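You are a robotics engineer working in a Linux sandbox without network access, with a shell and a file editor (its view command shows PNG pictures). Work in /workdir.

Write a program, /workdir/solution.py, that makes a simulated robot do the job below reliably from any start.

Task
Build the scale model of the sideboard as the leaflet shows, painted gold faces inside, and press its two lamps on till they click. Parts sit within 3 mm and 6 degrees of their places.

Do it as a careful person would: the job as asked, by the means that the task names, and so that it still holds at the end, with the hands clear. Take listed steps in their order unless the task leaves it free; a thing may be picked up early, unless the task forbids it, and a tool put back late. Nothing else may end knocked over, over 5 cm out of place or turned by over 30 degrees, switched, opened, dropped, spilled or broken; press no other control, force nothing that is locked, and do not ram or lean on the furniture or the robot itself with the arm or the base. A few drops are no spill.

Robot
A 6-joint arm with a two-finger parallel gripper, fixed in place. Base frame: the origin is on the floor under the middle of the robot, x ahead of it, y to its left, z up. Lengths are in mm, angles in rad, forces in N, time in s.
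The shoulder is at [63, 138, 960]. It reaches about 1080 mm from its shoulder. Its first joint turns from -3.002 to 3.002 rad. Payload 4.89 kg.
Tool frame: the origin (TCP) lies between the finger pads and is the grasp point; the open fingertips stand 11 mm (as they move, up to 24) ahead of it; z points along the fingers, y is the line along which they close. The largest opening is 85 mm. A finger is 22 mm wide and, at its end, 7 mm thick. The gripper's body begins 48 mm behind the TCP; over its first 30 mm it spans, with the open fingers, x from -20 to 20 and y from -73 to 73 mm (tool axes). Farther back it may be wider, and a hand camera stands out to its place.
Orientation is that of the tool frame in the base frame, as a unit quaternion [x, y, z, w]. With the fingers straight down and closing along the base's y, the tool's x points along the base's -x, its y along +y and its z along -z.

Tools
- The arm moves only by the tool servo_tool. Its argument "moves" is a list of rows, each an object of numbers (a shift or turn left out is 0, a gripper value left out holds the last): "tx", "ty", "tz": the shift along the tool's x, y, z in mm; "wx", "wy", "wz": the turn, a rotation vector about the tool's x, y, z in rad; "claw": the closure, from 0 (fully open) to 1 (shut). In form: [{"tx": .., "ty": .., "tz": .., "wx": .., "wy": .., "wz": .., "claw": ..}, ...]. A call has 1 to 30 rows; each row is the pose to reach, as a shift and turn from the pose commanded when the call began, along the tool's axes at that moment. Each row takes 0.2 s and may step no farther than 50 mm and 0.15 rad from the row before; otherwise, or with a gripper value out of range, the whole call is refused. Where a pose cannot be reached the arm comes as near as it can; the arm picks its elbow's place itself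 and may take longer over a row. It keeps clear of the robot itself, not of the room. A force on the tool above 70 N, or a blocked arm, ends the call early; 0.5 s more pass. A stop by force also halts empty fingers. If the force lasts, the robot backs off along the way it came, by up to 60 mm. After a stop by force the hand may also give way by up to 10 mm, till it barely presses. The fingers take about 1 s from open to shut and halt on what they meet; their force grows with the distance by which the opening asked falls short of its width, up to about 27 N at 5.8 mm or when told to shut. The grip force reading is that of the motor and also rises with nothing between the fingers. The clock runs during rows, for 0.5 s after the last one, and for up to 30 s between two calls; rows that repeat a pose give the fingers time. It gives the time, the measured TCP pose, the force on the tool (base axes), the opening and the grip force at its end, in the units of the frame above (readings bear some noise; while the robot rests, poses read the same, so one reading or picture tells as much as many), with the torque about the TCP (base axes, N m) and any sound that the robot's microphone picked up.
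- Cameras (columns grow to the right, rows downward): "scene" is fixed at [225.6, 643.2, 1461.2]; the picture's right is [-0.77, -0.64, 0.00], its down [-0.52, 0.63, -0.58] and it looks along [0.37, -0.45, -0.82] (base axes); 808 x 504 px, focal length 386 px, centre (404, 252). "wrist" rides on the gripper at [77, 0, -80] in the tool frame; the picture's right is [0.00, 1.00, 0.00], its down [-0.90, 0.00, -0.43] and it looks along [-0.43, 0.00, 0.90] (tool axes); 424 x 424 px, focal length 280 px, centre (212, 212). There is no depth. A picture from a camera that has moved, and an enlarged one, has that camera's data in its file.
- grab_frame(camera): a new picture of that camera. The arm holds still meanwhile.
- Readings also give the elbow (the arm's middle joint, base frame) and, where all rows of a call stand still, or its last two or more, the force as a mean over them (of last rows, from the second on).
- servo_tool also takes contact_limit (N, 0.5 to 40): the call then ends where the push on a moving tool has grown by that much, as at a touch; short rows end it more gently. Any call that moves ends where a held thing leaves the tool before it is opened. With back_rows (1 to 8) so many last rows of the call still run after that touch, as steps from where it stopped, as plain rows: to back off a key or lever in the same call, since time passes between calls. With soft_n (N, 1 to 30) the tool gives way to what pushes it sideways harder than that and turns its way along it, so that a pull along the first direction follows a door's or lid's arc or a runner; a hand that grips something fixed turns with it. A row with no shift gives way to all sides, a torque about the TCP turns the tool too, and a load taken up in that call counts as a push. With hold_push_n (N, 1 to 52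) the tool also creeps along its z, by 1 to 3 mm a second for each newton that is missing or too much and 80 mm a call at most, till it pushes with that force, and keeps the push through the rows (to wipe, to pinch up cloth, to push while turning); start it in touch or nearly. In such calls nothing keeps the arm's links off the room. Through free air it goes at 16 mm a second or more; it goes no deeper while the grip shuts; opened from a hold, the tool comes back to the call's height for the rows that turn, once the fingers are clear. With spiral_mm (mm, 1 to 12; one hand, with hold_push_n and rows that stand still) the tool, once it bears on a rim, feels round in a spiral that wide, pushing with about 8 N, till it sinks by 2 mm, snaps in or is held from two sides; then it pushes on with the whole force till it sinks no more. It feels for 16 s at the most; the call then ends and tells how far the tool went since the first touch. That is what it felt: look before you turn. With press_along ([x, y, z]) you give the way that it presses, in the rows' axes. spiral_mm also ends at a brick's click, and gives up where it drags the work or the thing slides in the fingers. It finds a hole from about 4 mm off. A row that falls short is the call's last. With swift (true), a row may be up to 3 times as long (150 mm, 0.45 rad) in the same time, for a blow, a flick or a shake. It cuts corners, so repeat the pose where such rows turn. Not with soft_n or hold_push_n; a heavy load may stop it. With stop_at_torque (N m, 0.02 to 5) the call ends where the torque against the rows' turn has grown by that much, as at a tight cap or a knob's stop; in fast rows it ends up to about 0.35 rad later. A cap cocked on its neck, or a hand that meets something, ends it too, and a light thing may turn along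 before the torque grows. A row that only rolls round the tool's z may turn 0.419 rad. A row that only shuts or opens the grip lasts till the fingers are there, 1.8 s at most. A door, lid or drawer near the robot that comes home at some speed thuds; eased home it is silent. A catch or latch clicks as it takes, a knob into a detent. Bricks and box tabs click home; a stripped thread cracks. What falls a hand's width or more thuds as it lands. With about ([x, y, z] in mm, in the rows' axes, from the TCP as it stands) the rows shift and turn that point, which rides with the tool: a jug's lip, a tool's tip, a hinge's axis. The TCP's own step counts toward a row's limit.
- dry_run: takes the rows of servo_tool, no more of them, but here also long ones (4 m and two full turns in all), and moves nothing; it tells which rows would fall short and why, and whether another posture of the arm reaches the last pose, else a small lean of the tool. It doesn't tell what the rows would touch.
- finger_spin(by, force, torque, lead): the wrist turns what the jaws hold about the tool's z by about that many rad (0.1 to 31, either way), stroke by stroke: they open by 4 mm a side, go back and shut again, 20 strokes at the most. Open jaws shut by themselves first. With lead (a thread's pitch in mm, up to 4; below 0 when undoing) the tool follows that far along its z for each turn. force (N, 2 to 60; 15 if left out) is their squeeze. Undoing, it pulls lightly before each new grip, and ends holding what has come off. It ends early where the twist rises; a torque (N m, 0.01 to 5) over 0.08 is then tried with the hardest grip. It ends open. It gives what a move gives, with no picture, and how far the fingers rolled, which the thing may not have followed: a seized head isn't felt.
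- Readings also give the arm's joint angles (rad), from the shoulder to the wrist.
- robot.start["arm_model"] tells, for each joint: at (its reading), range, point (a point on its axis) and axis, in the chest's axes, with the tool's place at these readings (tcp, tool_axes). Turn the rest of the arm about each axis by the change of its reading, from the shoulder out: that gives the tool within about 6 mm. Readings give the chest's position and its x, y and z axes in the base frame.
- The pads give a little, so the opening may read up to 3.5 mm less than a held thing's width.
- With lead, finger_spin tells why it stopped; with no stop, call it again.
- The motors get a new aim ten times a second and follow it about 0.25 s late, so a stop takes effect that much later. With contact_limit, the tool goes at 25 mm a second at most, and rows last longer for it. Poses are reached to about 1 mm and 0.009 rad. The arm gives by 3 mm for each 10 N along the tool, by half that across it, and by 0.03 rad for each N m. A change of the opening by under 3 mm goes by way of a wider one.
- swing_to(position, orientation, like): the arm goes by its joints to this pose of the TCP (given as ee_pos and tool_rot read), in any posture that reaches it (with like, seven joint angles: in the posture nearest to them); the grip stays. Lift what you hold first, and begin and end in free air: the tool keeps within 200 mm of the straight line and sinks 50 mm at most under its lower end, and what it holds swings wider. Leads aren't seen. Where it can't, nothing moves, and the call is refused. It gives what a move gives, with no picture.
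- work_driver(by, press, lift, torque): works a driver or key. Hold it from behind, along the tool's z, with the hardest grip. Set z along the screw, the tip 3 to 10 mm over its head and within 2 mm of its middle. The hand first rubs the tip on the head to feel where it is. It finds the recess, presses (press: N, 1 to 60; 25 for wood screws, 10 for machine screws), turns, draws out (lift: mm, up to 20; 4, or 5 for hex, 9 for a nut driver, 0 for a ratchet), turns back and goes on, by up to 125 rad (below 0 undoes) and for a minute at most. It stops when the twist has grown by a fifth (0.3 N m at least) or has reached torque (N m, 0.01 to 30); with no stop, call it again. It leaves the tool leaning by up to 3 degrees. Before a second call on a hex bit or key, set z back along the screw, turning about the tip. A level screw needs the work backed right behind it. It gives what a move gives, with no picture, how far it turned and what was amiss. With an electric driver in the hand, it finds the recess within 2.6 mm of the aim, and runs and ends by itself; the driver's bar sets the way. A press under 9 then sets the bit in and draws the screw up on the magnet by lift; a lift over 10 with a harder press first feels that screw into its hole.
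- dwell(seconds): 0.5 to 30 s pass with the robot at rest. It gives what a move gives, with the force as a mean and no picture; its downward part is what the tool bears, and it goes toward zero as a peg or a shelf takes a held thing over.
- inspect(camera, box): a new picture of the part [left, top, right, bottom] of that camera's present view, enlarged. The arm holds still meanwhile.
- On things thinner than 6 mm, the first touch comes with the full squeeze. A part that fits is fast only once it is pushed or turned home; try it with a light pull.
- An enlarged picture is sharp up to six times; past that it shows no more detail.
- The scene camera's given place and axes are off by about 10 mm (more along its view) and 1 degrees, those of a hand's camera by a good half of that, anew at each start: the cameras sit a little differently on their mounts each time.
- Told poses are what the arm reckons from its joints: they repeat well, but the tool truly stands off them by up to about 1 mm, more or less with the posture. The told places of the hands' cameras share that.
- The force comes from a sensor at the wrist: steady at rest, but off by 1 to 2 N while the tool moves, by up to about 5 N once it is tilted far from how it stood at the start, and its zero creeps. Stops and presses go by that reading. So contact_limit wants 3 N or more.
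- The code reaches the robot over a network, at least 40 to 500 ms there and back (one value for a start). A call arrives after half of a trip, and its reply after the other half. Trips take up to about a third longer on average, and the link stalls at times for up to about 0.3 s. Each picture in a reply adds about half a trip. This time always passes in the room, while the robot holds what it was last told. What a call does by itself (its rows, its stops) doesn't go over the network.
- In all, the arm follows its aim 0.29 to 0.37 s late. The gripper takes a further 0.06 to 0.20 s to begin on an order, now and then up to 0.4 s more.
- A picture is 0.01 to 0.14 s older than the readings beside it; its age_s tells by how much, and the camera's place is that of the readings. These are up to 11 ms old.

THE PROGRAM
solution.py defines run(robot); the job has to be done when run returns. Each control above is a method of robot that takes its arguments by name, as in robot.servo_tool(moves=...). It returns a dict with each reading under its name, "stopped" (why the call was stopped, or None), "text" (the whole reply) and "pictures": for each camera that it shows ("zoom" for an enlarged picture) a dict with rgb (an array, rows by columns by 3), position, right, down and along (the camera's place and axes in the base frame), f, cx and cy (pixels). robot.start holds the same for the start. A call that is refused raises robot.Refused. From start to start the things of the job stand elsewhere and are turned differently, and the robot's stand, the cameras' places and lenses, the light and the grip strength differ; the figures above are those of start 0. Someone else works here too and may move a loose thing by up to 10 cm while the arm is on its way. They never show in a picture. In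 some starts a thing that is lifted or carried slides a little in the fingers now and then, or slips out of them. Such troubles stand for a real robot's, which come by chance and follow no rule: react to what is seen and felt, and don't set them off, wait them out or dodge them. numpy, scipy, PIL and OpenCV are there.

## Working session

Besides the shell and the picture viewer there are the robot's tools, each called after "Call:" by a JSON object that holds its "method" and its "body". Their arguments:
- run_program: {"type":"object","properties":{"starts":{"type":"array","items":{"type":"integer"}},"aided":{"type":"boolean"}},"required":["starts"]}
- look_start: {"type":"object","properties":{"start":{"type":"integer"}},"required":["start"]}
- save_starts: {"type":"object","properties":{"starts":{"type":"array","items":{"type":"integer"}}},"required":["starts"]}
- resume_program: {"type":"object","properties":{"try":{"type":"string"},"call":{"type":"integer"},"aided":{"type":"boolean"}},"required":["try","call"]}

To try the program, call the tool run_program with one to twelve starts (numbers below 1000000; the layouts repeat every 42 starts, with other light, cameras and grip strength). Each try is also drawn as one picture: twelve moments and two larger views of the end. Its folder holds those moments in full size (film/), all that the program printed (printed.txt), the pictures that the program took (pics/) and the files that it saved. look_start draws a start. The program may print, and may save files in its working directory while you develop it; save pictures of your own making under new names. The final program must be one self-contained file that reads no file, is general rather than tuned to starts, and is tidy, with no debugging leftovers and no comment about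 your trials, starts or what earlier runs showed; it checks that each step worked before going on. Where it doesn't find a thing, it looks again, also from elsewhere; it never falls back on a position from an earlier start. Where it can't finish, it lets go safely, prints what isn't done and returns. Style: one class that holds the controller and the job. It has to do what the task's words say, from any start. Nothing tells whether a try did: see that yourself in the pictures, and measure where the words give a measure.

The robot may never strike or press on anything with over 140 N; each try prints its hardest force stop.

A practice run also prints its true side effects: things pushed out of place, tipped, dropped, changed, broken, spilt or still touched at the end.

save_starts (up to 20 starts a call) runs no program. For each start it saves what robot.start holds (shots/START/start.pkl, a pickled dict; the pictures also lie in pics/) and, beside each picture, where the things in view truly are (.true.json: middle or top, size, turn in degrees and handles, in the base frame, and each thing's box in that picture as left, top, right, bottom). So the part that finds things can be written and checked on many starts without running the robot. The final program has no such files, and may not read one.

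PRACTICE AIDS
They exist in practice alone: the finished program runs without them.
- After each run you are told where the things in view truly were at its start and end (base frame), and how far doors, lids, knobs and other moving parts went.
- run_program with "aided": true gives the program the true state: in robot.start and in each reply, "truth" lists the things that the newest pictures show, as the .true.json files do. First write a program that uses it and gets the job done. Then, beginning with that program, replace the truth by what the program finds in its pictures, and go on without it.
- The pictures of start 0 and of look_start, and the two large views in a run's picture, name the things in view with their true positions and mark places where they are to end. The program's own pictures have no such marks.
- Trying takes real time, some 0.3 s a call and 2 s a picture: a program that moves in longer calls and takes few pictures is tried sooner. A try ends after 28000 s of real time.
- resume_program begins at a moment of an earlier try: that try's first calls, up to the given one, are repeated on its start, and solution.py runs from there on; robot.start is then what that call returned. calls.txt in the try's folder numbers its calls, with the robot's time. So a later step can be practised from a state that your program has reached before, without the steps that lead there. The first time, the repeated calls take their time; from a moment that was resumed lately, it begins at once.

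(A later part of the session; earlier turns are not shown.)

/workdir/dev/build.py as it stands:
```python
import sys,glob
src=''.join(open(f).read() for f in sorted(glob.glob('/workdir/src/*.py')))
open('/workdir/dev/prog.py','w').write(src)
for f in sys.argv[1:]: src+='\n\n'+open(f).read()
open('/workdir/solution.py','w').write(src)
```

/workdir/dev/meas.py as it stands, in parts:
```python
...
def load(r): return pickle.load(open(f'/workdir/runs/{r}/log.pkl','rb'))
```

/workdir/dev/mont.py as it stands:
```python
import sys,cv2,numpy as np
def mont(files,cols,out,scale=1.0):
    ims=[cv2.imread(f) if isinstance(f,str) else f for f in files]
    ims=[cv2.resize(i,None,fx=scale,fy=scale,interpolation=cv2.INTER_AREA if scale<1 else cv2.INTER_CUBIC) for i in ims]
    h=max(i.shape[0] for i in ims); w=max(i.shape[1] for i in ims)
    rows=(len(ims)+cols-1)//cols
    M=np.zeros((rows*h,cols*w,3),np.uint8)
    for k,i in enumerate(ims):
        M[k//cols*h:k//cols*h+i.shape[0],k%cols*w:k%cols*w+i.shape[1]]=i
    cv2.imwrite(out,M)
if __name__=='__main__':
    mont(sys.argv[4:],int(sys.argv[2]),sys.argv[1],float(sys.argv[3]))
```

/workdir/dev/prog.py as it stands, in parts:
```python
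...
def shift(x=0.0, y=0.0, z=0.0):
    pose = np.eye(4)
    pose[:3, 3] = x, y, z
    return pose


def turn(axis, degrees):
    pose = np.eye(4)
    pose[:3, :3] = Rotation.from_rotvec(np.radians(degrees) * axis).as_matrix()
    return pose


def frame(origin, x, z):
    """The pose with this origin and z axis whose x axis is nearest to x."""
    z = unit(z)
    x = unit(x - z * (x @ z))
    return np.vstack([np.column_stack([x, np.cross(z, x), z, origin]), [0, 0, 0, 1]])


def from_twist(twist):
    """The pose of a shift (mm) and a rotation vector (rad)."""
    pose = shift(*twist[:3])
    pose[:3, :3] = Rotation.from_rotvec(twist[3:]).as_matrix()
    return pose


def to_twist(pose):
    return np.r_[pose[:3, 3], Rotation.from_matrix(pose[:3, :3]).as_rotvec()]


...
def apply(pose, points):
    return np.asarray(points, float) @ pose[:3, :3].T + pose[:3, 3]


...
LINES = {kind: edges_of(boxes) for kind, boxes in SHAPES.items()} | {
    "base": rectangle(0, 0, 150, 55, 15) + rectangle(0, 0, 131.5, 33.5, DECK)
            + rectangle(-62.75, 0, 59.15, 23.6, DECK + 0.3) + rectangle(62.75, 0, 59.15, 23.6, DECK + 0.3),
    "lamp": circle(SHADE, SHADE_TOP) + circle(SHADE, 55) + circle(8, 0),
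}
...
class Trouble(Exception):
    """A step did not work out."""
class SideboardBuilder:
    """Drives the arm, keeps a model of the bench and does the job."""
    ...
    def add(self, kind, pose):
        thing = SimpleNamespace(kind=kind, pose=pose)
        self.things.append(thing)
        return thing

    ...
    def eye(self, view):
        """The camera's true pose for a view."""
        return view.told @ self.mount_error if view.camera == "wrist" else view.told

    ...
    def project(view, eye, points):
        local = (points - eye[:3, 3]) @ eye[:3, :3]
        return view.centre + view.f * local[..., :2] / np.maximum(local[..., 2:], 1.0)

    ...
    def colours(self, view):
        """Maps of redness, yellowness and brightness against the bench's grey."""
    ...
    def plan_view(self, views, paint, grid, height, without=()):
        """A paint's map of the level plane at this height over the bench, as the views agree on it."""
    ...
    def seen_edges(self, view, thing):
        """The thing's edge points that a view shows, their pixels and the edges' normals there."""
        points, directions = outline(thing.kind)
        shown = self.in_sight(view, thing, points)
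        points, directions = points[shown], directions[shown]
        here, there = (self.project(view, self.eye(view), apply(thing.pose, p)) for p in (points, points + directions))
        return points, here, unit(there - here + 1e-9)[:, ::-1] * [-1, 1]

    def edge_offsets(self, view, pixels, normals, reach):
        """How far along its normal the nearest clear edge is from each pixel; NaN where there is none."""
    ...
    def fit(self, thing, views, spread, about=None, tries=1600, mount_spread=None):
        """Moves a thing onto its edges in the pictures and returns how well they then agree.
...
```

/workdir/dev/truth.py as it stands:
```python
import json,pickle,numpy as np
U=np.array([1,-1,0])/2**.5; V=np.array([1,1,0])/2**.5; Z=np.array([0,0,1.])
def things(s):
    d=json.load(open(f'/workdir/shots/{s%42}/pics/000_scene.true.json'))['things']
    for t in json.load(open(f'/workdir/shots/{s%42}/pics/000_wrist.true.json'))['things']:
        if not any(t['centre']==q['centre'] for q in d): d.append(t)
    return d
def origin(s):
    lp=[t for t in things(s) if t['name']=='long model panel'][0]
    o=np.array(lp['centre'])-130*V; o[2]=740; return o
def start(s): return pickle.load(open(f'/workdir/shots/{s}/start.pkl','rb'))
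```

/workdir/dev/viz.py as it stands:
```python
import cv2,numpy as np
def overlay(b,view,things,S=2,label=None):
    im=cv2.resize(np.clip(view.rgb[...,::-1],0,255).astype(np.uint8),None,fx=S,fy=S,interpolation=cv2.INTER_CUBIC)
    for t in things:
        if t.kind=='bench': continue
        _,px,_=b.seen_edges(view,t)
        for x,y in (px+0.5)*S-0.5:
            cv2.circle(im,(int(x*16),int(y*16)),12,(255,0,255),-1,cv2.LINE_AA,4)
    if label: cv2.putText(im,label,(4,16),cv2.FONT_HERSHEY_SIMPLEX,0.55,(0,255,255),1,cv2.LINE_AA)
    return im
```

Call:
{"method": "run_program", "body": {"starts": [0,2,4,5,9,12,13,16,18,19]}}

```text
start 0: the program ran to its end; ended at 49 s after 26 calls; force stops 0; side effects: none; picture: runs/012_start0/film.png
truly, at the start (base frame, mm): model end panel middle [861.0, 313.0, 782.0], turned 45.0 degrees; model end panel middle [949.0, 224.0, 782.0], turned -135.0 degrees; model divider middle [813.0, 355.0, 747.0], turned -136.0 degrees; model shelf middle [786.0, 212.0, 757.0], turned 41.0 degrees; model shelf middle [849.0, 148.0, 757.0], turned 45.0 degrees; long model panel middle [732.0, 506.0, 782.0], turned -45.0 degrees; left-hand model door middle [470.0, 625.0, 782.0], turned -45.0 degrees; left-hand model door middle [480.0, 728.0, 782.0], turned -45.0 degrees; right-hand model door middle [399.0, 696.0, 782.0], turned -45.0 degrees; right-hand model door middle [547.0, 660.0, 782.0], turned -45.0 degrees; model top middle [586.0, 254.0, 751.0], turned -45.0 degrees; model lamp middle [390.0, 470.0, 784.0], turned 8.0 degrees; model lamp middle [455.0, 518.0, 784.0], turned 138.0 degrees; model base middle [640.0, 414.0, 766.0], turned -45.0 degrees
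truly, at the end (base frame, mm): model end panel middle [861.0, 313.0, 782.0], turned 45.0 degrees; model end panel middle [949.0, 224.0, 782.0], turned -135.0 degrees; model divider middle [813.0, 355.0, 747.0], turned -136.0 degrees; model shelf middle [786.0, 212.0, 757.0], turned 41.0 degrees; model shelf middle [849.0, 148.0, 757.0], turned 45.0 degrees; long model panel middle [732.0, 506.0, 782.0], turned -45.0 degrees; left-hand model door middle [470.0, 625.0, 782.0], turned -45.0 degrees; left-hand model door middle [480.0, 728.0, 782.0], turned -45.0 degrees; right-hand model door middle [399.0, 696.0, 782.0], turned -45.0 degrees; right-hand model door middle [547.0, 660.0, 782.0], turned -45.0 degrees; model top middle [586.0, 254.0, 751.0], turned -45.0 degrees; model lamp middle [390.0, 470.0, 784.0], turned 8.0 degrees; model lamp middle [455.0, 518.0, 784.0], turned 138.0 degrees; model base middle [640.0, 414.0, 766.0], turned -45.0 degrees; leaflet middle [804.0, 630.0, 873.0], turned -42.0 degrees
[ 618.  430. 1087.] 10 4.1
1.5551847 0.8931231646493996 [644.39647816 417.37909762 735.21261895]
[ 399.  625. 1082.] 10 8.3
[ 447.  672. 1123.] 32 11.1
[ 673.  447. 1121.] 32 14.8
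[ 871.  248. 1120.] 32 18.2
[ 823.  200. 1081.] 10 21.0
0 8 0.73 [666. 439. 946.]
85 28 0.69 [663. 394. 955.]
85 -2 0.58 [607. 462. 938.]
0 45 0.65 [589. 362. 939.]
-85 -2 0.64 [689. 380. 938.]
-85 28 0.68 [622. 436. 955.]

start 2: the program ran to its end; ended at 41 s after 26 calls; force stops 0; side effects: none; picture: runs/012_start2/film.png
truly, at the start (base frame, mm): model end panel middle [755.0, 278.0, 782.0], turned 45.0 degrees; model end panel middle [843.0, 189.0, 782.0], turned -135.0 degrees; model divider middle [707.0, 301.0, 758.0], turned 36.0 degrees; model shelf middle [680.0, 181.0, 757.0], turned 45.0 degrees; model shelf middle [743.0, 112.0, 757.0], turned 48.0 degrees; long model panel middle [626.0, 470.0, 782.0], turned -45.0 degrees; left-hand model door middle [363.0, 590.0, 782.0], turned -45.0 degrees; left-hand model door middle [374.0, 692.0, 782.0], turned -45.0 degrees; right-hand model door middle [293.0, 660.0, 782.0], turned -45.0 degrees; right-hand model door middle [441.0, 625.0, 782.0], turned -45.0 degrees; model top middle [400.0, 296.0, 751.0], turned -47.0 degrees; model lamp middle [349.0, 526.0, 784.0], turned 90.0 degrees; model lamp middle [543.0, 625.0, 784.0], turned -67.0 degrees
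truly, at the end (base frame, mm): model end panel middle [755.0, 278.0, 782.0], turned 45.0 degrees; model end panel middle [843.0, 189.0, 782.0], turned -135.0 degrees; model divider middle [707.0, 301.0, 758.0], turned 36.0 degrees; model shelf middle [680.0, 181.0, 757.0], turned 45.0 degrees; model shelf middle [743.0, 112.0, 757.0], turned 48.0 degrees; long model panel middle [626.0, 470.0, 782.0], turned -45.0 degrees; left-hand model door middle [363.0, 590.0, 782.0], turned -45.0 degrees; left-hand model door middle [374.0, 692.0, 782.0], turned -45.0 degrees; right-hand model door middle [293.0, 660.0, 782.0], turned -45.0 degrees; right-hand model door middle [441.0, 625.0, 782.0], turned -45.0 degrees; model top middle [400.0, 296.0, 751.0], turned -47.0 degrees; model lamp middle [349.0, 526.0, 784.0], turned 90.0 degrees; model lamp middle [543.0, 625.0, 784.0], turned -67.0 degrees; model base middle [534.0, 378.0, 766.0], turned -45.0 degrees; leaflet middle [824.0, 560.0, 873.0], turned -45.0 degrees
[ 529.  376. 1086.] 10 4.1
1.5239589 0.9147376175528454 [537.1550122  383.66103031 740.16914785]
[ 291.  591. 1085.] 10 7.7
[ 341.  639. 1127.] 32 9.9
[ 566.  413. 1126.] 32 12.9
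[ 763.  214. 1126.] 32 15.8
[ 714.  166. 1086.] 10 18.0
0 8 0.85 [559. 405. 950.]
85 28 0.68 [556. 361. 960.]
85 -2 0.58 [499. 428. 943.]
0 45 0.36 [482. 329. 943.]
-85 -2 0.64 [581. 346. 943.]
-85 28 0.68 [514. 402. 960.]

start 4: the program ran to its end; ended at 49 s after 26 calls; force stops 0; side effects: none; picture: runs/012_start4/film.png
truly, at the start (base frame, mm): model end panel middle [826.0, 278.0, 782.0], turned 45.0 degrees; model end panel middle [914.0, 189.0, 782.0], turned -135.0 degrees; model divider middle [750.0, 510.0, 747.0], turned 145.0 degrees; model shelf middle [750.0, 171.0, 757.0], turned 39.0 degrees; model shelf middle [813.0, 113.0, 757.0], turned 45.0 degrees; long model panel middle [697.0, 470.0, 782.0], turned -45.0 degrees; left-hand model door middle [434.0, 590.0, 782.0], turned -45.0 degrees; left-hand model door middle [445.0, 692.0, 782.0], turned -45.0 degrees; right-hand model door middle [363.0, 660.0, 782.0], turned -45.0 degrees; right-hand model door middle [512.0, 625.0, 782.0], turned -45.0 degrees; model top middle [473.0, 326.0, 751.0], turned -42.0 degrees; model lamp middle [305.0, 475.0, 784.0], turned -12.0 degrees; model lamp middle [213.0, 614.0, 784.0], turned 118.0 degrees
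truly, at the end (base frame, mm): model end panel middle [826.0, 278.0, 782.0], turned 45.0 degrees; model end panel middle [914.0, 189.0, 782.0], turned -135.0 degrees; model divider middle [750.0, 510.0, 747.0], turned 145.0 degrees; model shelf middle [750.0, 171.0, 757.0], turned 39.0 degrees; model shelf middle [813.0, 113.0, 757.0], turned 45.0 degrees; long model panel middle [697.0, 470.0, 782.0], turned -45.0 degrees; left-hand model door middle [434.0, 590.0, 782.0], turned -45.0 degrees; left-hand model door middle [445.0, 692.0, 782.0], turned -45.0 degrees; right-hand model door middle [363.0, 660.0, 782.0], turned -45.0 degrees; right-hand model door middle [512.0, 625.0, 782.0], turned -45.0 degrees; model top middle [473.0, 326.0, 751.0], turned -42.0 degrees; model lamp middle [305.0, 475.0, 784.0], turned -12.0 degrees; model lamp middle [213.0, 614.0, 784.0], turned 118.0 degrees; model base middle [605.0, 378.0, 766.0], turned -45.0 degrees; leaflet middle [847.0, 609.0, 873.0], turned -51.0 degrees
[ 598.  371. 1087.] 10 5.5
1.5214279 0.9005031029548125 [605.9216864  378.7977512  733.12039229]
[ 362.  586. 1078.] 10 10.4
[ 410.  635. 1120.] 32 13.2
[ 635.  407. 1120.] 32 16.6
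[ 831.  208. 1120.] 32 19.8
[ 784.  160. 1080.] 10 22.5
0 8 0.85 [628. 401. 944.]
85 28 0.69 [625. 356. 953.]
85 -2 0.59 [569. 423. 936.]
0 45 0.5 [551. 324. 937.]
-85 -2 0.64 [650. 341. 936.]
-85 28 0.68 [583. 398. 953.]

start 5: the program ran to its end; ended at 42 s after 26 calls; force stops 0; side effects: none; picture: runs/012_start5/film.png
truly, at the start (base frame, mm): model end panel middle [755.0, 278.0, 782.0], turned 45.0 degrees; model end panel middle [843.0, 189.0, 782.0], turned -135.0 degrees; model divider middle [839.0, 106.0, 748.0], turned -161.0 degrees; model shelf middle [679.0, 177.0, 757.0], turned 45.0 degrees; model shelf middle [742.0, 113.0, 757.0], turned 45.0 degrees; long model panel middle [626.0, 470.0, 782.0], turned -45.0 degrees; left-hand model door middle [363.0, 590.0, 782.0], turned -45.0 degrees; left-hand model door middle [374.0, 692.0, 782.0], turned -45.0 degrees; right-hand model door middle [293.0, 660.0, 782.0], turned -45.0 degrees; right-hand model door middle [441.0, 625.0, 782.0], turned -45.0 degrees; model top middle [460.0, 254.0, 751.0], turned -40.0 degrees; model lamp middle [352.0, 788.0, 784.0], turned 109.0 degrees; model lamp middle [294.0, 553.0, 784.0], turned 158.0 degrees
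truly, at the end (base frame, mm): model end panel middle [755.0, 278.0, 782.0], turned 45.0 degrees; model end panel middle [843.0, 189.0, 782.0], turned -135.0 degrees; model divider middle [839.0, 106.0, 748.0], turned -161.0 degrees; model shelf middle [679.0, 177.0, 757.0], turned 45.0 degrees; model shelf middle [742.0, 113.0, 757.0], turned 45.0 degrees; long model panel middle [626.0, 470.0, 782.0], turned -45.0 degrees; left-hand model door middle [363.0, 590.0, 782.0], turned -45.0 degrees; left-hand model door middle [374.0, 692.0, 782.0], turned -45.0 degrees; right-hand model door middle [293.0, 660.0, 782.0], turned -45.0 degrees; right-hand model door middle [441.0, 625.0, 782.0], turned -45.0 degrees; model top middle [460.0, 254.0, 751.0], turned -40.0 degrees; model lamp middle [352.0, 788.0, 784.0], turned 109.0 degrees; model lamp middle [294.0, 553.0, 784.0], turned 158.0 degrees; model base middle [534.0, 378.0, 766.0], turned -45.0 degrees; leaflet middle [826.0, 515.0, 873.0], turned -54.0 degrees
[ 540.  385. 1086.] 10 5.1
1.3848993 0.931506120904362 [537.27194021 379.64903621 746.55806406]
[ 291.  586. 1092.] 10 8.8
[ 340.  635. 1134.] 32 11.0
[ 567.  409. 1132.] 32 14.0
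[ 764.  210. 1132.] 32 16.8
[ 715.  163. 1092.] 10 19.0
0 8 0.85 [559. 401. 957.]
85 28 0.68 [556. 356. 966.]
85 -2 0.58 [499. 424. 950.]
0 45 0.36 [482. 324. 949.]
-85 -2 0.64 [581. 342. 950.]
-85 28 0.68 [514. 398. 966.]

start 9: the program ran to its end; ended at 40 s after 26 calls; force stops 0; side effects: none; picture: runs/012_start9/film.png
truly, at the start (base frame, mm): model end panel middle [826.0, 136.0, 782.0], turned 45.0 degrees; model end panel middle [914.0, 48.0, 782.0], turned -135.0 degrees; model divider middle [688.0, -47.0, 747.0], turned -100.0 degrees; model shelf middle [750.0, 35.0, 757.0], turned 45.0 degrees; model shelf middle [813.0, -28.0, 757.0], turned 45.0 degrees; long model panel middle [697.0, 329.0, 782.0], turned -45.0 degrees; left-hand model door middle [434.0, 448.0, 782.0], turned -45.0 degrees; left-hand model door middle [445.0, 551.0, 782.0], turned -45.0 degrees; right-hand model door middle [363.0, 519.0, 782.0], turned -45.0 degrees; right-hand model door middle [512.0, 484.0, 782.0], turned -45.0 degrees; model top middle [507.0, 157.0, 751.0], turned -50.0 degrees; model lamp middle [313.0, 400.0, 784.0], turned -173.0 degrees; model lamp middle [635.0, 650.0, 784.0], turned 114.0 degrees; model base middle [605.0, 237.0, 766.0], turned -45.0 degrees
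truly, at the end (base frame, mm): model end panel middle [826.0, 136.0, 782.0], turned 45.0 degrees; model end panel middle [914.0, 48.0, 782.0], turned -135.0 degrees; model divider middle [688.0, -47.0, 747.0], turned -100.0 degrees; model shelf middle [750.0, 35.0, 757.0], turned 45.0 degrees; model shelf middle [813.0, -28.0, 757.0], turned 45.0 degrees; long model panel middle [697.0, 329.0, 782.0], turned -45.0 degrees; left-hand model door middle [434.0, 448.0, 782.0], turned -45.0 degrees; left-hand model door middle [445.0, 551.0, 782.0], turned -45.0 degrees; right-hand model door middle [363.0, 519.0, 782.0], turned -45.0 degrees; right-hand model door middle [512.0, 484.0, 782.0], turned -45.0 degrees; model top middle [507.0, 157.0, 751.0], turned -50.0 degrees; model lamp middle [313.0, 400.0, 784.0], turned -173.0 degrees; model lamp middle [635.0, 650.0, 784.0], turned 114.0 degrees; model base middle [605.0, 237.0, 766.0], turned -45.0 degrees; leaflet middle [860.0, 434.0, 873.0], turned -33.0 degrees
[ 594.  247. 1086.] 10 3.1
1.5631423 0.9042872811018785 [603.83110844 239.67590416 731.87913207]
[ 356.  444. 1080.] 10 6.9
[ 404.  493. 1121.] 32 9.1
[ 633.  269. 1118.] 32 12.2
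[ 833.   73. 1116.] 32 15.0
[ 783.   24. 1077.] 10 17.2
0 8 0.82 [626. 262. 943.]
85 28 0.71 [623. 217. 952.]
85 -2 0.6 [566. 284. 935.]
0 45 0.36 [549. 184. 936.]
-85 -2 0.69 [649. 202. 935.]
-85 28 0.7 [581. 258. 952.]

start 12: the program ran to its end; ended at 44 s after 26 calls; force stops 0; side effects: none; picture: runs/012_start12/film.png
truly, at the start (base frame, mm): model end panel middle [826.0, 419.0, 782.0], turned 45.0 degrees; model end panel middle [914.0, 331.0, 782.0], turned -135.0 degrees; model divider middle [883.0, 211.0, 748.0], turned -171.0 degrees; model shelf middle [750.0, 318.0, 757.0], turned 45.0 degrees; model shelf middle [813.0, 255.0, 757.0], turned 45.0 degrees; long model panel middle [697.0, 612.0, 782.0], turned -45.0 degrees; left-hand model door middle [434.0, 731.0, 782.0], turned -45.0 degrees; left-hand model door middle [445.0, 834.0, 782.0], turned -45.0 degrees; right-hand model door middle [363.0, 802.0, 782.0], turned -45.0 degrees; right-hand model door middle [512.0, 766.0, 782.0], turned -45.0 degrees; model top middle [484.0, 441.0, 751.0], turned -61.0 degrees; model lamp middle [607.0, 798.0, 784.0], turned 53.0 degrees; model lamp middle [224.0, 674.0, 784.0], turned -22.0 degrees
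truly, at the end (base frame, mm): model end panel middle [826.0, 419.0, 782.0], turned 45.0 degrees; model end panel middle [914.0, 331.0, 782.0], turned -135.0 degrees; model divider middle [883.0, 211.0, 748.0], turned -171.0 degrees; model shelf middle [750.0, 318.0, 757.0], turned 45.0 degrees; model shelf middle [813.0, 255.0, 757.0], turned 45.0 degrees; long model panel middle [697.0, 612.0, 782.0], turned -45.0 degrees; left-hand model door middle [434.0, 731.0, 782.0], turned -45.0 degrees; left-hand model door middle [445.0, 834.0, 782.0], turned -45.0 degrees; right-hand model door middle [363.0, 802.0, 782.0], turned -45.0 degrees; right-hand model door middle [512.0, 766.0, 782.0], turned -45.0 degrees; model top middle [484.0, 441.0, 751.0], turned -61.0 degrees; model lamp middle [607.0, 798.0, 784.0], turned 53.0 degrees; model lamp middle [224.0, 674.0, 784.0], turned -22.0 degrees; model base middle [605.0, 520.0, 766.0], turned -45.0 degrees; leaflet middle [892.0, 675.0, 873.0], turned -34.0 degrees
[ 609.  501. 1087.] 10 4.9
1.6572506 0.9268091590059877 [603.50828635 530.34881265 737.15870241]
[ 358.  736. 1085.] 10 9.2
[ 406.  786. 1126.] 32 13.1
[ 633.  560. 1124.] 32 16.1
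[ 830.  360. 1122.] 32 18.8
[ 781.  313. 1082.] 10 21.4
0 8 0.5 [626. 552. 948.]
85 28 0.68 [622. 507. 957.]
85 -2 0.59 [566. 575. 940.]
0 45 0.77 [549. 475. 941.]
-85 -2 0.61 [648. 493. 940.]
-85 28 0.67 [581. 549. 957.]

start 13: the program ran to its end; ended at 43 s after 26 calls; force stops 0; side effects: none; picture: runs/012_start13/film.png
truly, at the start (base frame, mm): model end panel middle [826.0, 348.0, 782.0], turned 45.0 degrees; model end panel middle [914.0, 260.0, 782.0], turned -135.0 degrees; model divider middle [723.0, 301.0, 751.0], turned -33.0 degrees; model shelf middle [750.0, 247.0, 757.0], turned 45.0 degrees; model shelf middle [812.0, 182.0, 757.0], turned 44.0 degrees; long model panel middle [697.0, 541.0, 782.0], turned -45.0 degrees; left-hand model door middle [434.0, 660.0, 782.0], turned -45.0 degrees; left-hand model door middle [445.0, 763.0, 782.0], turned -45.0 degrees; right-hand model door middle [363.0, 731.0, 782.0], turned -45.0 degrees; right-hand model door middle [512.0, 696.0, 782.0], turned -45.0 degrees; model top middle [524.0, 327.0, 751.0], turned 144.0 degrees; model lamp middle [417.0, 494.0, 784.0], turned 56.0 degrees; model lamp middle [603.0, 711.0, 784.0], turned -125.0 degrees; model base middle [605.0, 449.0, 766.0], turned -45.0 degrees
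truly, at the end (base frame, mm): model end panel middle [826.0, 348.0, 782.0], turned 45.0 degrees; model end panel middle [914.0, 260.0, 782.0], turned -135.0 degrees; model divider middle [723.0, 301.0, 751.0], turned -33.0 degrees; model shelf middle [750.0, 247.0, 757.0], turned 45.0 degrees; model shelf middle [812.0, 182.0, 757.0], turned 44.0 degrees; long model panel middle [697.0, 541.0, 782.0], turned -45.0 degrees; left-hand model door middle [434.0, 660.0, 782.0], turned -45.0 degrees; left-hand model door middle [445.0, 763.0, 782.0], turned -45.0 degrees; right-hand model door middle [363.0, 731.0, 782.0], turned -45.0 degrees; right-hand model door middle [512.0, 696.0, 782.0], turned -45.0 degrees; model top middle [524.0, 327.0, 751.0], turned 144.0 degrees; model lamp middle [417.0, 494.0, 784.0], turned 56.0 degrees; model lamp middle [603.0, 711.0, 784.0], turned -125.0 degrees; model base middle [605.0, 449.0, 766.0], turned -45.0 degrees; leaflet middle [855.0, 679.0, 873.0], turned -49.0 degrees
[ 599.  450. 1087.] 10 4.7
1.3397784 0.9270846847250563 [598.29705051 445.14440029 748.49973553]
[ 352.  652. 1096.] 10 8.5
[ 401.  700. 1135.] 32 10.8
[ 629.  476. 1134.] 32 13.9
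[ 825.  276. 1136.] 32 16.8
[ 777.  228. 1095.] 10 19.2
0 8 0.79 [620. 467. 959.]
85 28 0.68 [617. 422. 969.]
85 -2 0.58 [561. 490. 951.]
0 45 0.61 [543. 390. 953.]
-85 -2 0.63 [643. 407. 951.]
-85 28 0.68 [576. 464. 969.]

start 16: the program ran to its end; ended at 41 s after 26 calls; force stops 0; side effects: none; picture: runs/012_start16/film.png
truly, at the start (base frame, mm): model end panel middle [755.0, 419.0, 782.0], turned 45.0 degrees; model end panel middle [843.0, 331.0, 782.0], turned -135.0 degrees; model divider middle [617.0, 555.0, 758.0], turned -21.0 degrees; model shelf middle [679.0, 318.0, 757.0], turned 45.0 degrees; model shelf middle [741.0, 253.0, 757.0], turned 40.0 degrees; long model panel middle [626.0, 612.0, 782.0], turned -45.0 degrees; left-hand model door middle [363.0, 731.0, 782.0], turned -45.0 degrees; left-hand model door middle [374.0, 834.0, 782.0], turned -45.0 degrees; right-hand model door middle [293.0, 802.0, 782.0], turned -45.0 degrees; right-hand model door middle [441.0, 766.0, 782.0], turned -45.0 degrees; model top middle [470.0, 412.0, 751.0], turned -51.0 degrees; model lamp middle [340.0, 555.0, 784.0], turned 148.0 degrees; model lamp middle [381.0, 925.0, 784.0], turned -171.0 degrees; model base middle [534.0, 520.0, 766.0], turned -45.0 degrees
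truly, at the end (base frame, mm): model end panel middle [755.0, 419.0, 782.0], turned 45.0 degrees; model end panel middle [843.0, 331.0, 782.0], turned -135.0 degrees; model divider middle [617.0, 555.0, 758.0], turned -21.0 degrees; model shelf middle [679.0, 318.0, 757.0], turned 45.0 degrees; model shelf middle [741.0, 253.0, 757.0], turned 40.0 degrees; long model panel middle [626.0, 612.0, 782.0], turned -45.0 degrees; left-hand model door middle [363.0, 731.0, 782.0], turned -45.0 degrees; left-hand model door middle [374.0, 834.0, 782.0], turned -45.0 degrees; right-hand model door middle [293.0, 802.0, 782.0], turned -45.0 degrees; right-hand model door middle [441.0, 766.0, 782.0], turned -45.0 degrees; model top middle [470.0, 412.0, 751.0], turned -51.0 degrees; model lamp middle [340.0, 555.0, 784.0], turned 148.0 degrees; model lamp middle [381.0, 925.0, 784.0], turned -171.0 degrees; model base middle [534.0, 520.0, 766.0], turned -45.0 degrees; leaflet middle [802.0, 688.0, 873.0], turned -60.0 degrees
[ 535.  519. 1087.] 10 4.0
1.2646356 0.9190058697807333 [533.90351507 512.98972411 750.17834775]
[ 288.  720. 1095.] 10 7.6
[ 337.  767. 1136.] 32 10.0
[ 563.  543. 1137.] 32 13.1
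[ 762.  345. 1137.] 32 15.8
[ 712.  297. 1097.] 10 17.9
0 8 0.79 [556. 535. 961.]
85 28 0.67 [552. 490. 970.]
85 -2 0.59 [496. 558. 953.]
0 45 0.6 [479. 458. 954.]
-85 -2 0.61 [578. 475. 953.]
-85 28 0.67 [511. 532. 970.]

start 18: the program ran to its end; ended at 48 s after 26 calls; force stops 0; side effects: none; picture: runs/012_start18/film.png
truly, at the start (base frame, mm): model end panel middle [826.0, 419.0, 782.0], turned 45.0 degrees; model end panel middle [914.0, 331.0, 782.0], turned -135.0 degrees; model divider middle [725.0, 653.0, 747.0], turned -123.0 degrees; model shelf middle [750.0, 318.0, 757.0], turned 45.0 degrees; model shelf middle [813.0, 255.0, 757.0], turned 45.0 degrees; long model panel middle [697.0, 612.0, 782.0], turned -45.0 degrees; left-hand model door middle [434.0, 731.0, 782.0], turned -45.0 degrees; left-hand model door middle [445.0, 834.0, 782.0], turned -45.0 degrees; right-hand model door middle [363.0, 802.0, 782.0], turned -45.0 degrees; right-hand model door middle [512.0, 766.0, 782.0], turned -45.0 degrees; model top middle [539.0, 401.0, 751.0], turned -33.0 degrees; model lamp middle [396.0, 581.0, 784.0], turned -90.0 degrees; model lamp middle [377.0, 896.0, 784.0], turned -101.0 degrees
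truly, at the end (base frame, mm): model end panel middle [826.0, 419.0, 782.0], turned 45.0 degrees; model end panel middle [914.0, 331.0, 782.0], turned -135.0 degrees; model divider middle [725.0, 653.0, 747.0], turned -123.0 degrees; model shelf middle [750.0, 318.0, 757.0], turned 45.0 degrees; model shelf middle [813.0, 255.0, 757.0], turned 45.0 degrees; long model panel middle [697.0, 612.0, 782.0], turned -45.0 degrees; left-hand model door middle [434.0, 731.0, 782.0], turned -45.0 degrees; left-hand model door middle [445.0, 834.0, 782.0], turned -45.0 degrees; right-hand model door middle [363.0, 802.0, 782.0], turned -45.0 degrees; right-hand model door middle [512.0, 766.0, 782.0], turned -45.0 degrees; model top middle [539.0, 401.0, 751.0], turned -33.0 degrees; model lamp middle [396.0, 581.0, 784.0], turned -90.0 degrees; model lamp middle [377.0, 896.0, 784.0], turned -101.0 degrees; model base middle [605.0, 520.0, 766.0], turned -45.0 degrees; leaflet middle [795.0, 814.0, 873.0], turned -41.0 degrees
[ 585.  515. 1086.] 10 5.7
1.6073079 0.9162911061215174 [613.00350049 517.88195341 737.5348094 ]
[ 366.  724. 1083.] 10 9.6
[ 413.  771. 1124.] 32 12.2
[ 642.  546. 1125.] 32 15.7
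[ 841.  350. 1125.] 32 18.9
[ 793.  302. 1085.] 10 22.1
0 8 0.51 [635. 540. 948.]
85 28 0.68 [632. 495. 958.]
85 -2 0.58 [575. 562. 940.]
0 45 0.75 [558. 463. 942.]
-85 -2 0.62 [658. 481. 940.]
-85 28 0.67 [590. 537. 958.]

start 19: the program ran to its end; ended at 40 s after 26 calls; force stops 0; side effects: none; picture: runs/012_start19/film.png
truly, at the start (base frame, mm): model end panel middle [790.0, 313.0, 782.0], turned 45.0 degrees; model end panel middle [879.0, 224.0, 782.0], turned -135.0 degrees; model divider middle [810.0, 415.0, 747.0], turned -161.0 degrees; model shelf middle [714.0, 212.0, 757.0], turned 45.0 degrees; model shelf middle [778.0, 140.0, 757.0], turned 44.0 degrees; long model panel middle [661.0, 506.0, 782.0], turned -45.0 degrees; left-hand model door middle [399.0, 625.0, 782.0], turned -45.0 degrees; left-hand model door middle [409.0, 728.0, 782.0], turned -45.0 degrees; right-hand model door middle [328.0, 696.0, 782.0], turned -45.0 degrees; right-hand model door middle [477.0, 660.0, 782.0], turned -45.0 degrees; model top middle [419.0, 367.0, 751.0], turned 115.0 degrees; model lamp middle [269.0, 529.0, 784.0], turned -74.0 degrees; model lamp middle [332.0, 622.0, 784.0], turned 29.0 degrees; model base middle [569.0, 414.0, 766.0], turned -45.0 degrees
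truly, at the end (base frame, mm): model end panel middle [790.0, 313.0, 782.0], turned 45.0 degrees; model end panel middle [879.0, 224.0, 782.0], turned -135.0 degrees; model divider middle [810.0, 415.0, 747.0], turned -161.0 degrees; model shelf middle [714.0, 212.0, 757.0], turned 45.0 degrees; model shelf middle [778.0, 140.0, 757.0], turned 44.0 degrees; long model panel middle [661.0, 506.0, 782.0], turned -45.0 degrees; left-hand model door middle [399.0, 625.0, 782.0], turned -45.0 degrees; left-hand model door middle [409.0, 728.0, 782.0], turned -45.0 degrees; right-hand model door middle [328.0, 696.0, 782.0], turned -45.0 degrees; right-hand model door middle [477.0, 660.0, 782.0], turned -45.0 degrees; model top middle [419.0, 367.0, 751.0], turned 115.0 degrees; model lamp middle [269.0, 529.0, 784.0], turned -74.0 degrees; model lamp middle [332.0, 622.0, 784.0], turned 29.0 degrees; model base middle [569.0, 414.0, 766.0], turned -45.0 degrees; leaflet middle [713.0, 725.0, 873.0], turned -58.0 degrees
[ 595.  505. 1086.] 10 4.8
1.1792771 0.8883287543055747 [568.30736283 409.89535717 746.67743579]
[ 325.  618. 1094.] 10 8.2
[ 374.  667. 1134.] 32 10.4
[ 599.  440. 1133.] 32 13.3
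[ 794.  238. 1132.] 32 15.9
[ 744.  191. 1093.] 10 17.9
0 8 0.86 [591. 432. 957.]
85 28 0.68 [587. 387. 967.]
85 -2 0.58 [531. 455. 950.]
0 45 0.48 [513. 355. 951.]
-85 -2 0.63 [612. 372. 950.]
-85 28 0.68 [546. 429. 967.]
```

```bash
cd /workdir; cat >> dev/truth.py <<'EOF'
LEAF={6:(815,752,-45),0:(804,630,-42),2:(824,560,-45),4:(847,609,-51),5:(826,515,-54),9:(860,434,-33),12:(892,675,-34),13:(855,679,-49),16:(802,688,-60),18:(795,814,-41),19:(713,725,-58)}
import glob
from types import SimpleNamespace
def data(s):
    d=pickle.load(open(glob.glob(f'/workdir/runs/01[12]_start{s}/data.pkl')[0],'rb'))
    for v in d['high']+d['cal']: v.rgb=v.rgb.astype(np.float32)
    return d
EOF
cd dev; python3 - <<'EOF'
import truth,numpy as np
from mont import mont
d=truth.data(13)
mont([v.rgb[...,::-1].astype(np.uint8) for v in d['high']+d['cal']],4,'/tmp/m.png',1.0)
EOF
```

```text
(no output)
```

View /tmp/m.png

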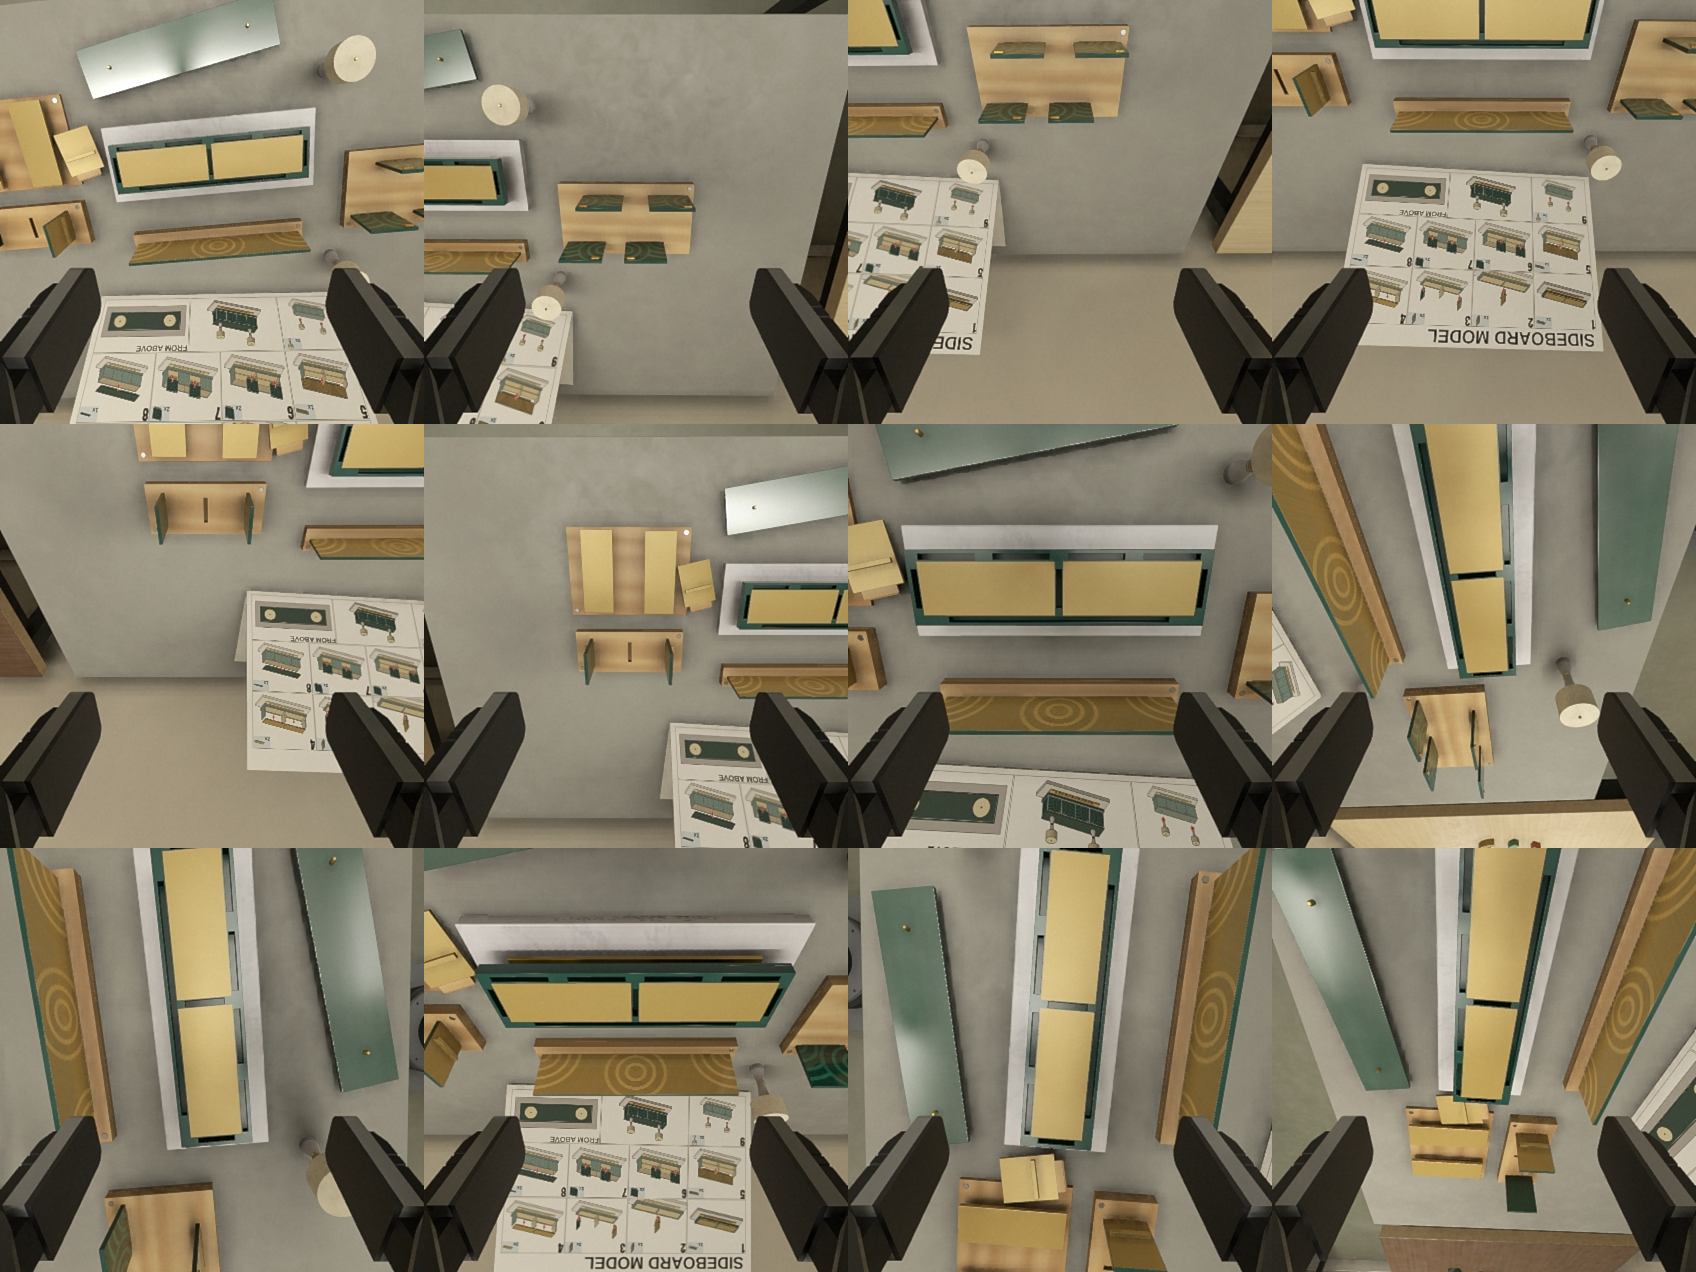

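```bash
cd /workdir; cat > src/e_survey.py <<'EOF'
    # ------------------------------------------------------------------ the first look round

    def calibrate(self, views):
        """Finds how the hand camera really sits on its mount, from views of the base."""
        start, corners = self.base.pose, np.array(LINES["base"])[:, 0]
        sights = []
        for view in views:
            self.base.pose = start
            if self.fit(self.base, [view], (20, 20, 20, 1.5, 1.5, 2), tries=4000) > 0.6:
                sights.append((view, self.project(view, self.eye(view), apply(self.base.pose, corners))))
        if len(sights) < 4:
            raise Trouble("the base is not seen clearly enough")

        def misses(values):
            self.base.pose = start @ shift(*values[:3]) @ turn(Z, values[3])
            self.mount_error = from_twist(values[4:] / [1, 1, 1, 200, 200, 200])
            return np.ravel([self.project(view, self.eye(view), apply(self.base.pose, corners)) - pixels
                             for view, pixels in sights])

        misses(least_squares(misses, np.zeros(10), loss="soft_l1").x)
        score = self.fit(self.base, views, (3, 3, 3, 0.01, 0.01, 1), tries=0, mount_spread=(3, 3, 3, 1, 1, 1))
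        self.bench.pose = shift(z=self.base.pose[2, 3])
        return score

EOF
python3 dev/build.py; cd dev; cat > t2.py <<'EOF'
from prog import *
import truth,time,pickle
from viz import overlay
from mont import mont
np.set_printoptions(precision=2,suppress=True,linewidth=150)
cal={}
for s in sorted(truth.LEAF):
    d=truth.data(s); b=SideboardBuilder(SimpleNamespace(start=d['start'])); t=time.time()
    b.bench.pose=shift(z=700)
    b.base=b.add('base',frame(d['base'][:3,3],d['base'][:3,0],Z))
    q=b.calibrate(d['cal'])
    res=[]
    for v in d['cal']:
        p,px,n=b.seen_edges(v,b.base); res.append(1.48*np.nanmedian(np.abs(b.edge_offsets(v,px,n,2))))
    m=to_twist(b.mount_error); m[3:]=np.degrees(m[3:])
    print(s,round(q,2),b.base.pose[:3,3]-truth.origin(s),round(np.degrees(to_twist(b.base.pose)[5]),2),m,np.array(res),round(time.time()-t,1))
    cal[s]=(b.base.pose,b.mount_error)
pickle.dump(cal,open('/tmp/cals.pkl','wb'))
EOF
python3 t2.py
```

```text
0 0.91 [-0.02 -1.27 -0.45] -44.75 [ 3.38 -3.85 -5.83  0.1  -0.5  -0.37] [0.21 0.83 0.61 0.57 0.35 0.3 ] 0.9
2 0.93 [-0.26  0.03 -1.02] -45.22 [-1.6  -2.39 -0.01  0.55 -0.13 -0.04] [0.29 0.33 0.39 0.49 0.32 0.37] 0.8
4 0.93 [-0.36 -0.27  0.14] -45.01 [-0.35 -1.47 -7.32 -0.28  0.09 -0.28] [0.28 0.39 0.35 0.6  0.33 0.42] 0.8
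5 0.92 [ 0.2  -0.19 -0.04] -45.03 [ 3.22 -0.33  6.64  0.79 -0.36 -0.12] [0.32 0.35 0.28 0.45 0.37 0.3 ] 0.8
6 0.92 [-0.35  1.31  0.08] -45.13 [-1.09  0.43 -2.81 -0.58 -0.18 -0.22] [0.34 0.29 0.37 0.47 0.28 0.43] 0.7
9 0.93 [ 0.05 -0.19 -0.39] -45.2 [ 1.5   0.52 -7.46 -0.26 -0.71  0.47] [0.23 0.31 0.37 0.4  0.38 0.44] 0.7
12 0.93 [-0.83  0.16 -0.51] -44.84 [-5.42 -4.73 -4.22  0.05 -0.27 -0.25] [0.34 0.29 0.4  0.28 0.38 0.39] 0.8
13 0.92 [-0.72 -0.32 -0.88] -45.23 [-0.02  3.48 11.78  0.09 -0.22  0.19] [0.24 0.26 0.38 0.43 0.37 0.42] 0.8
16 0.9 [ 0.77 -1.13  0.21] -44.9 [ 0.69  2.31 11.48  0.16  0.39  0.02] [0.29 0.31 0.37 0.4  0.33 0.3 ] 0.8
18 0.93 [-0.19 -0.3  -1.74] -45.18 [ 5.65 -4.64 -2.07 -0.06  0.11  0.53] [0.35 0.29 0.32 0.36 0.37 0.31] 0.8
19 0.92 [ 0.76 -0.61 -0.14] -45.18 [ 4.24  2.86  9.24  0.42 -0.09 -0.55] [0.29 0.25 0.35 0.36 0.34 0.29] 0.8
```

```bash
cd /workdir/dev; cat > t3.py <<'EOF'
from prog import *
import truth,time,pickle
from viz import overlay
from mont import mont
np.set_printoptions(precision=2,suppress=True,linewidth=150)
cal=pickle.load(open('/tmp/cals.pkl','rb'))
def setup(s):
    d=truth.data(s); b=SideboardBuilder(SimpleNamespace(start=d['start']))
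    b.base=b.add('base',cal[s][0]); b.mount_error=cal[s][1]; b.bench.pose=shift(z=b.base.pose[2,3])
    return d,b
if __name__=='__main__':
  ims=[]
  for s in (2,5,13,16,19):
    d,b=setup(s)
    uu,vv=np.meshgrid(np.arange(-540,520,2.),np.arange(380,-230,-2.))
    P=apply(b.base.pose,np.dstack([uu,vv,0*uu])); g=(P[...,0],P[...,1])
    row=[]
    for h in (12,83):
        ch=[]
        for c in range(3):
            b.paint_map=lambda v,p,c=c: b.colours(v)[...,c]
            ch.append(b.plan_view(d['high'],'x',g,h))
        ch=np.nan_to_num(np.dstack(ch))
        ims.append(np.clip(128+ch*[500,300,150],0,255).astype(np.uint8)[...,::-1])
        if h==12: ims.append(np.repeat(np.clip(128+(ch[...,1]-ch[...,0])*400,0,255).astype(np.uint8)[...,None],3,2))
  mont(ims,3,'/tmp/m.png')
EOF
python3 t3.py
```

```text
(no output)
```

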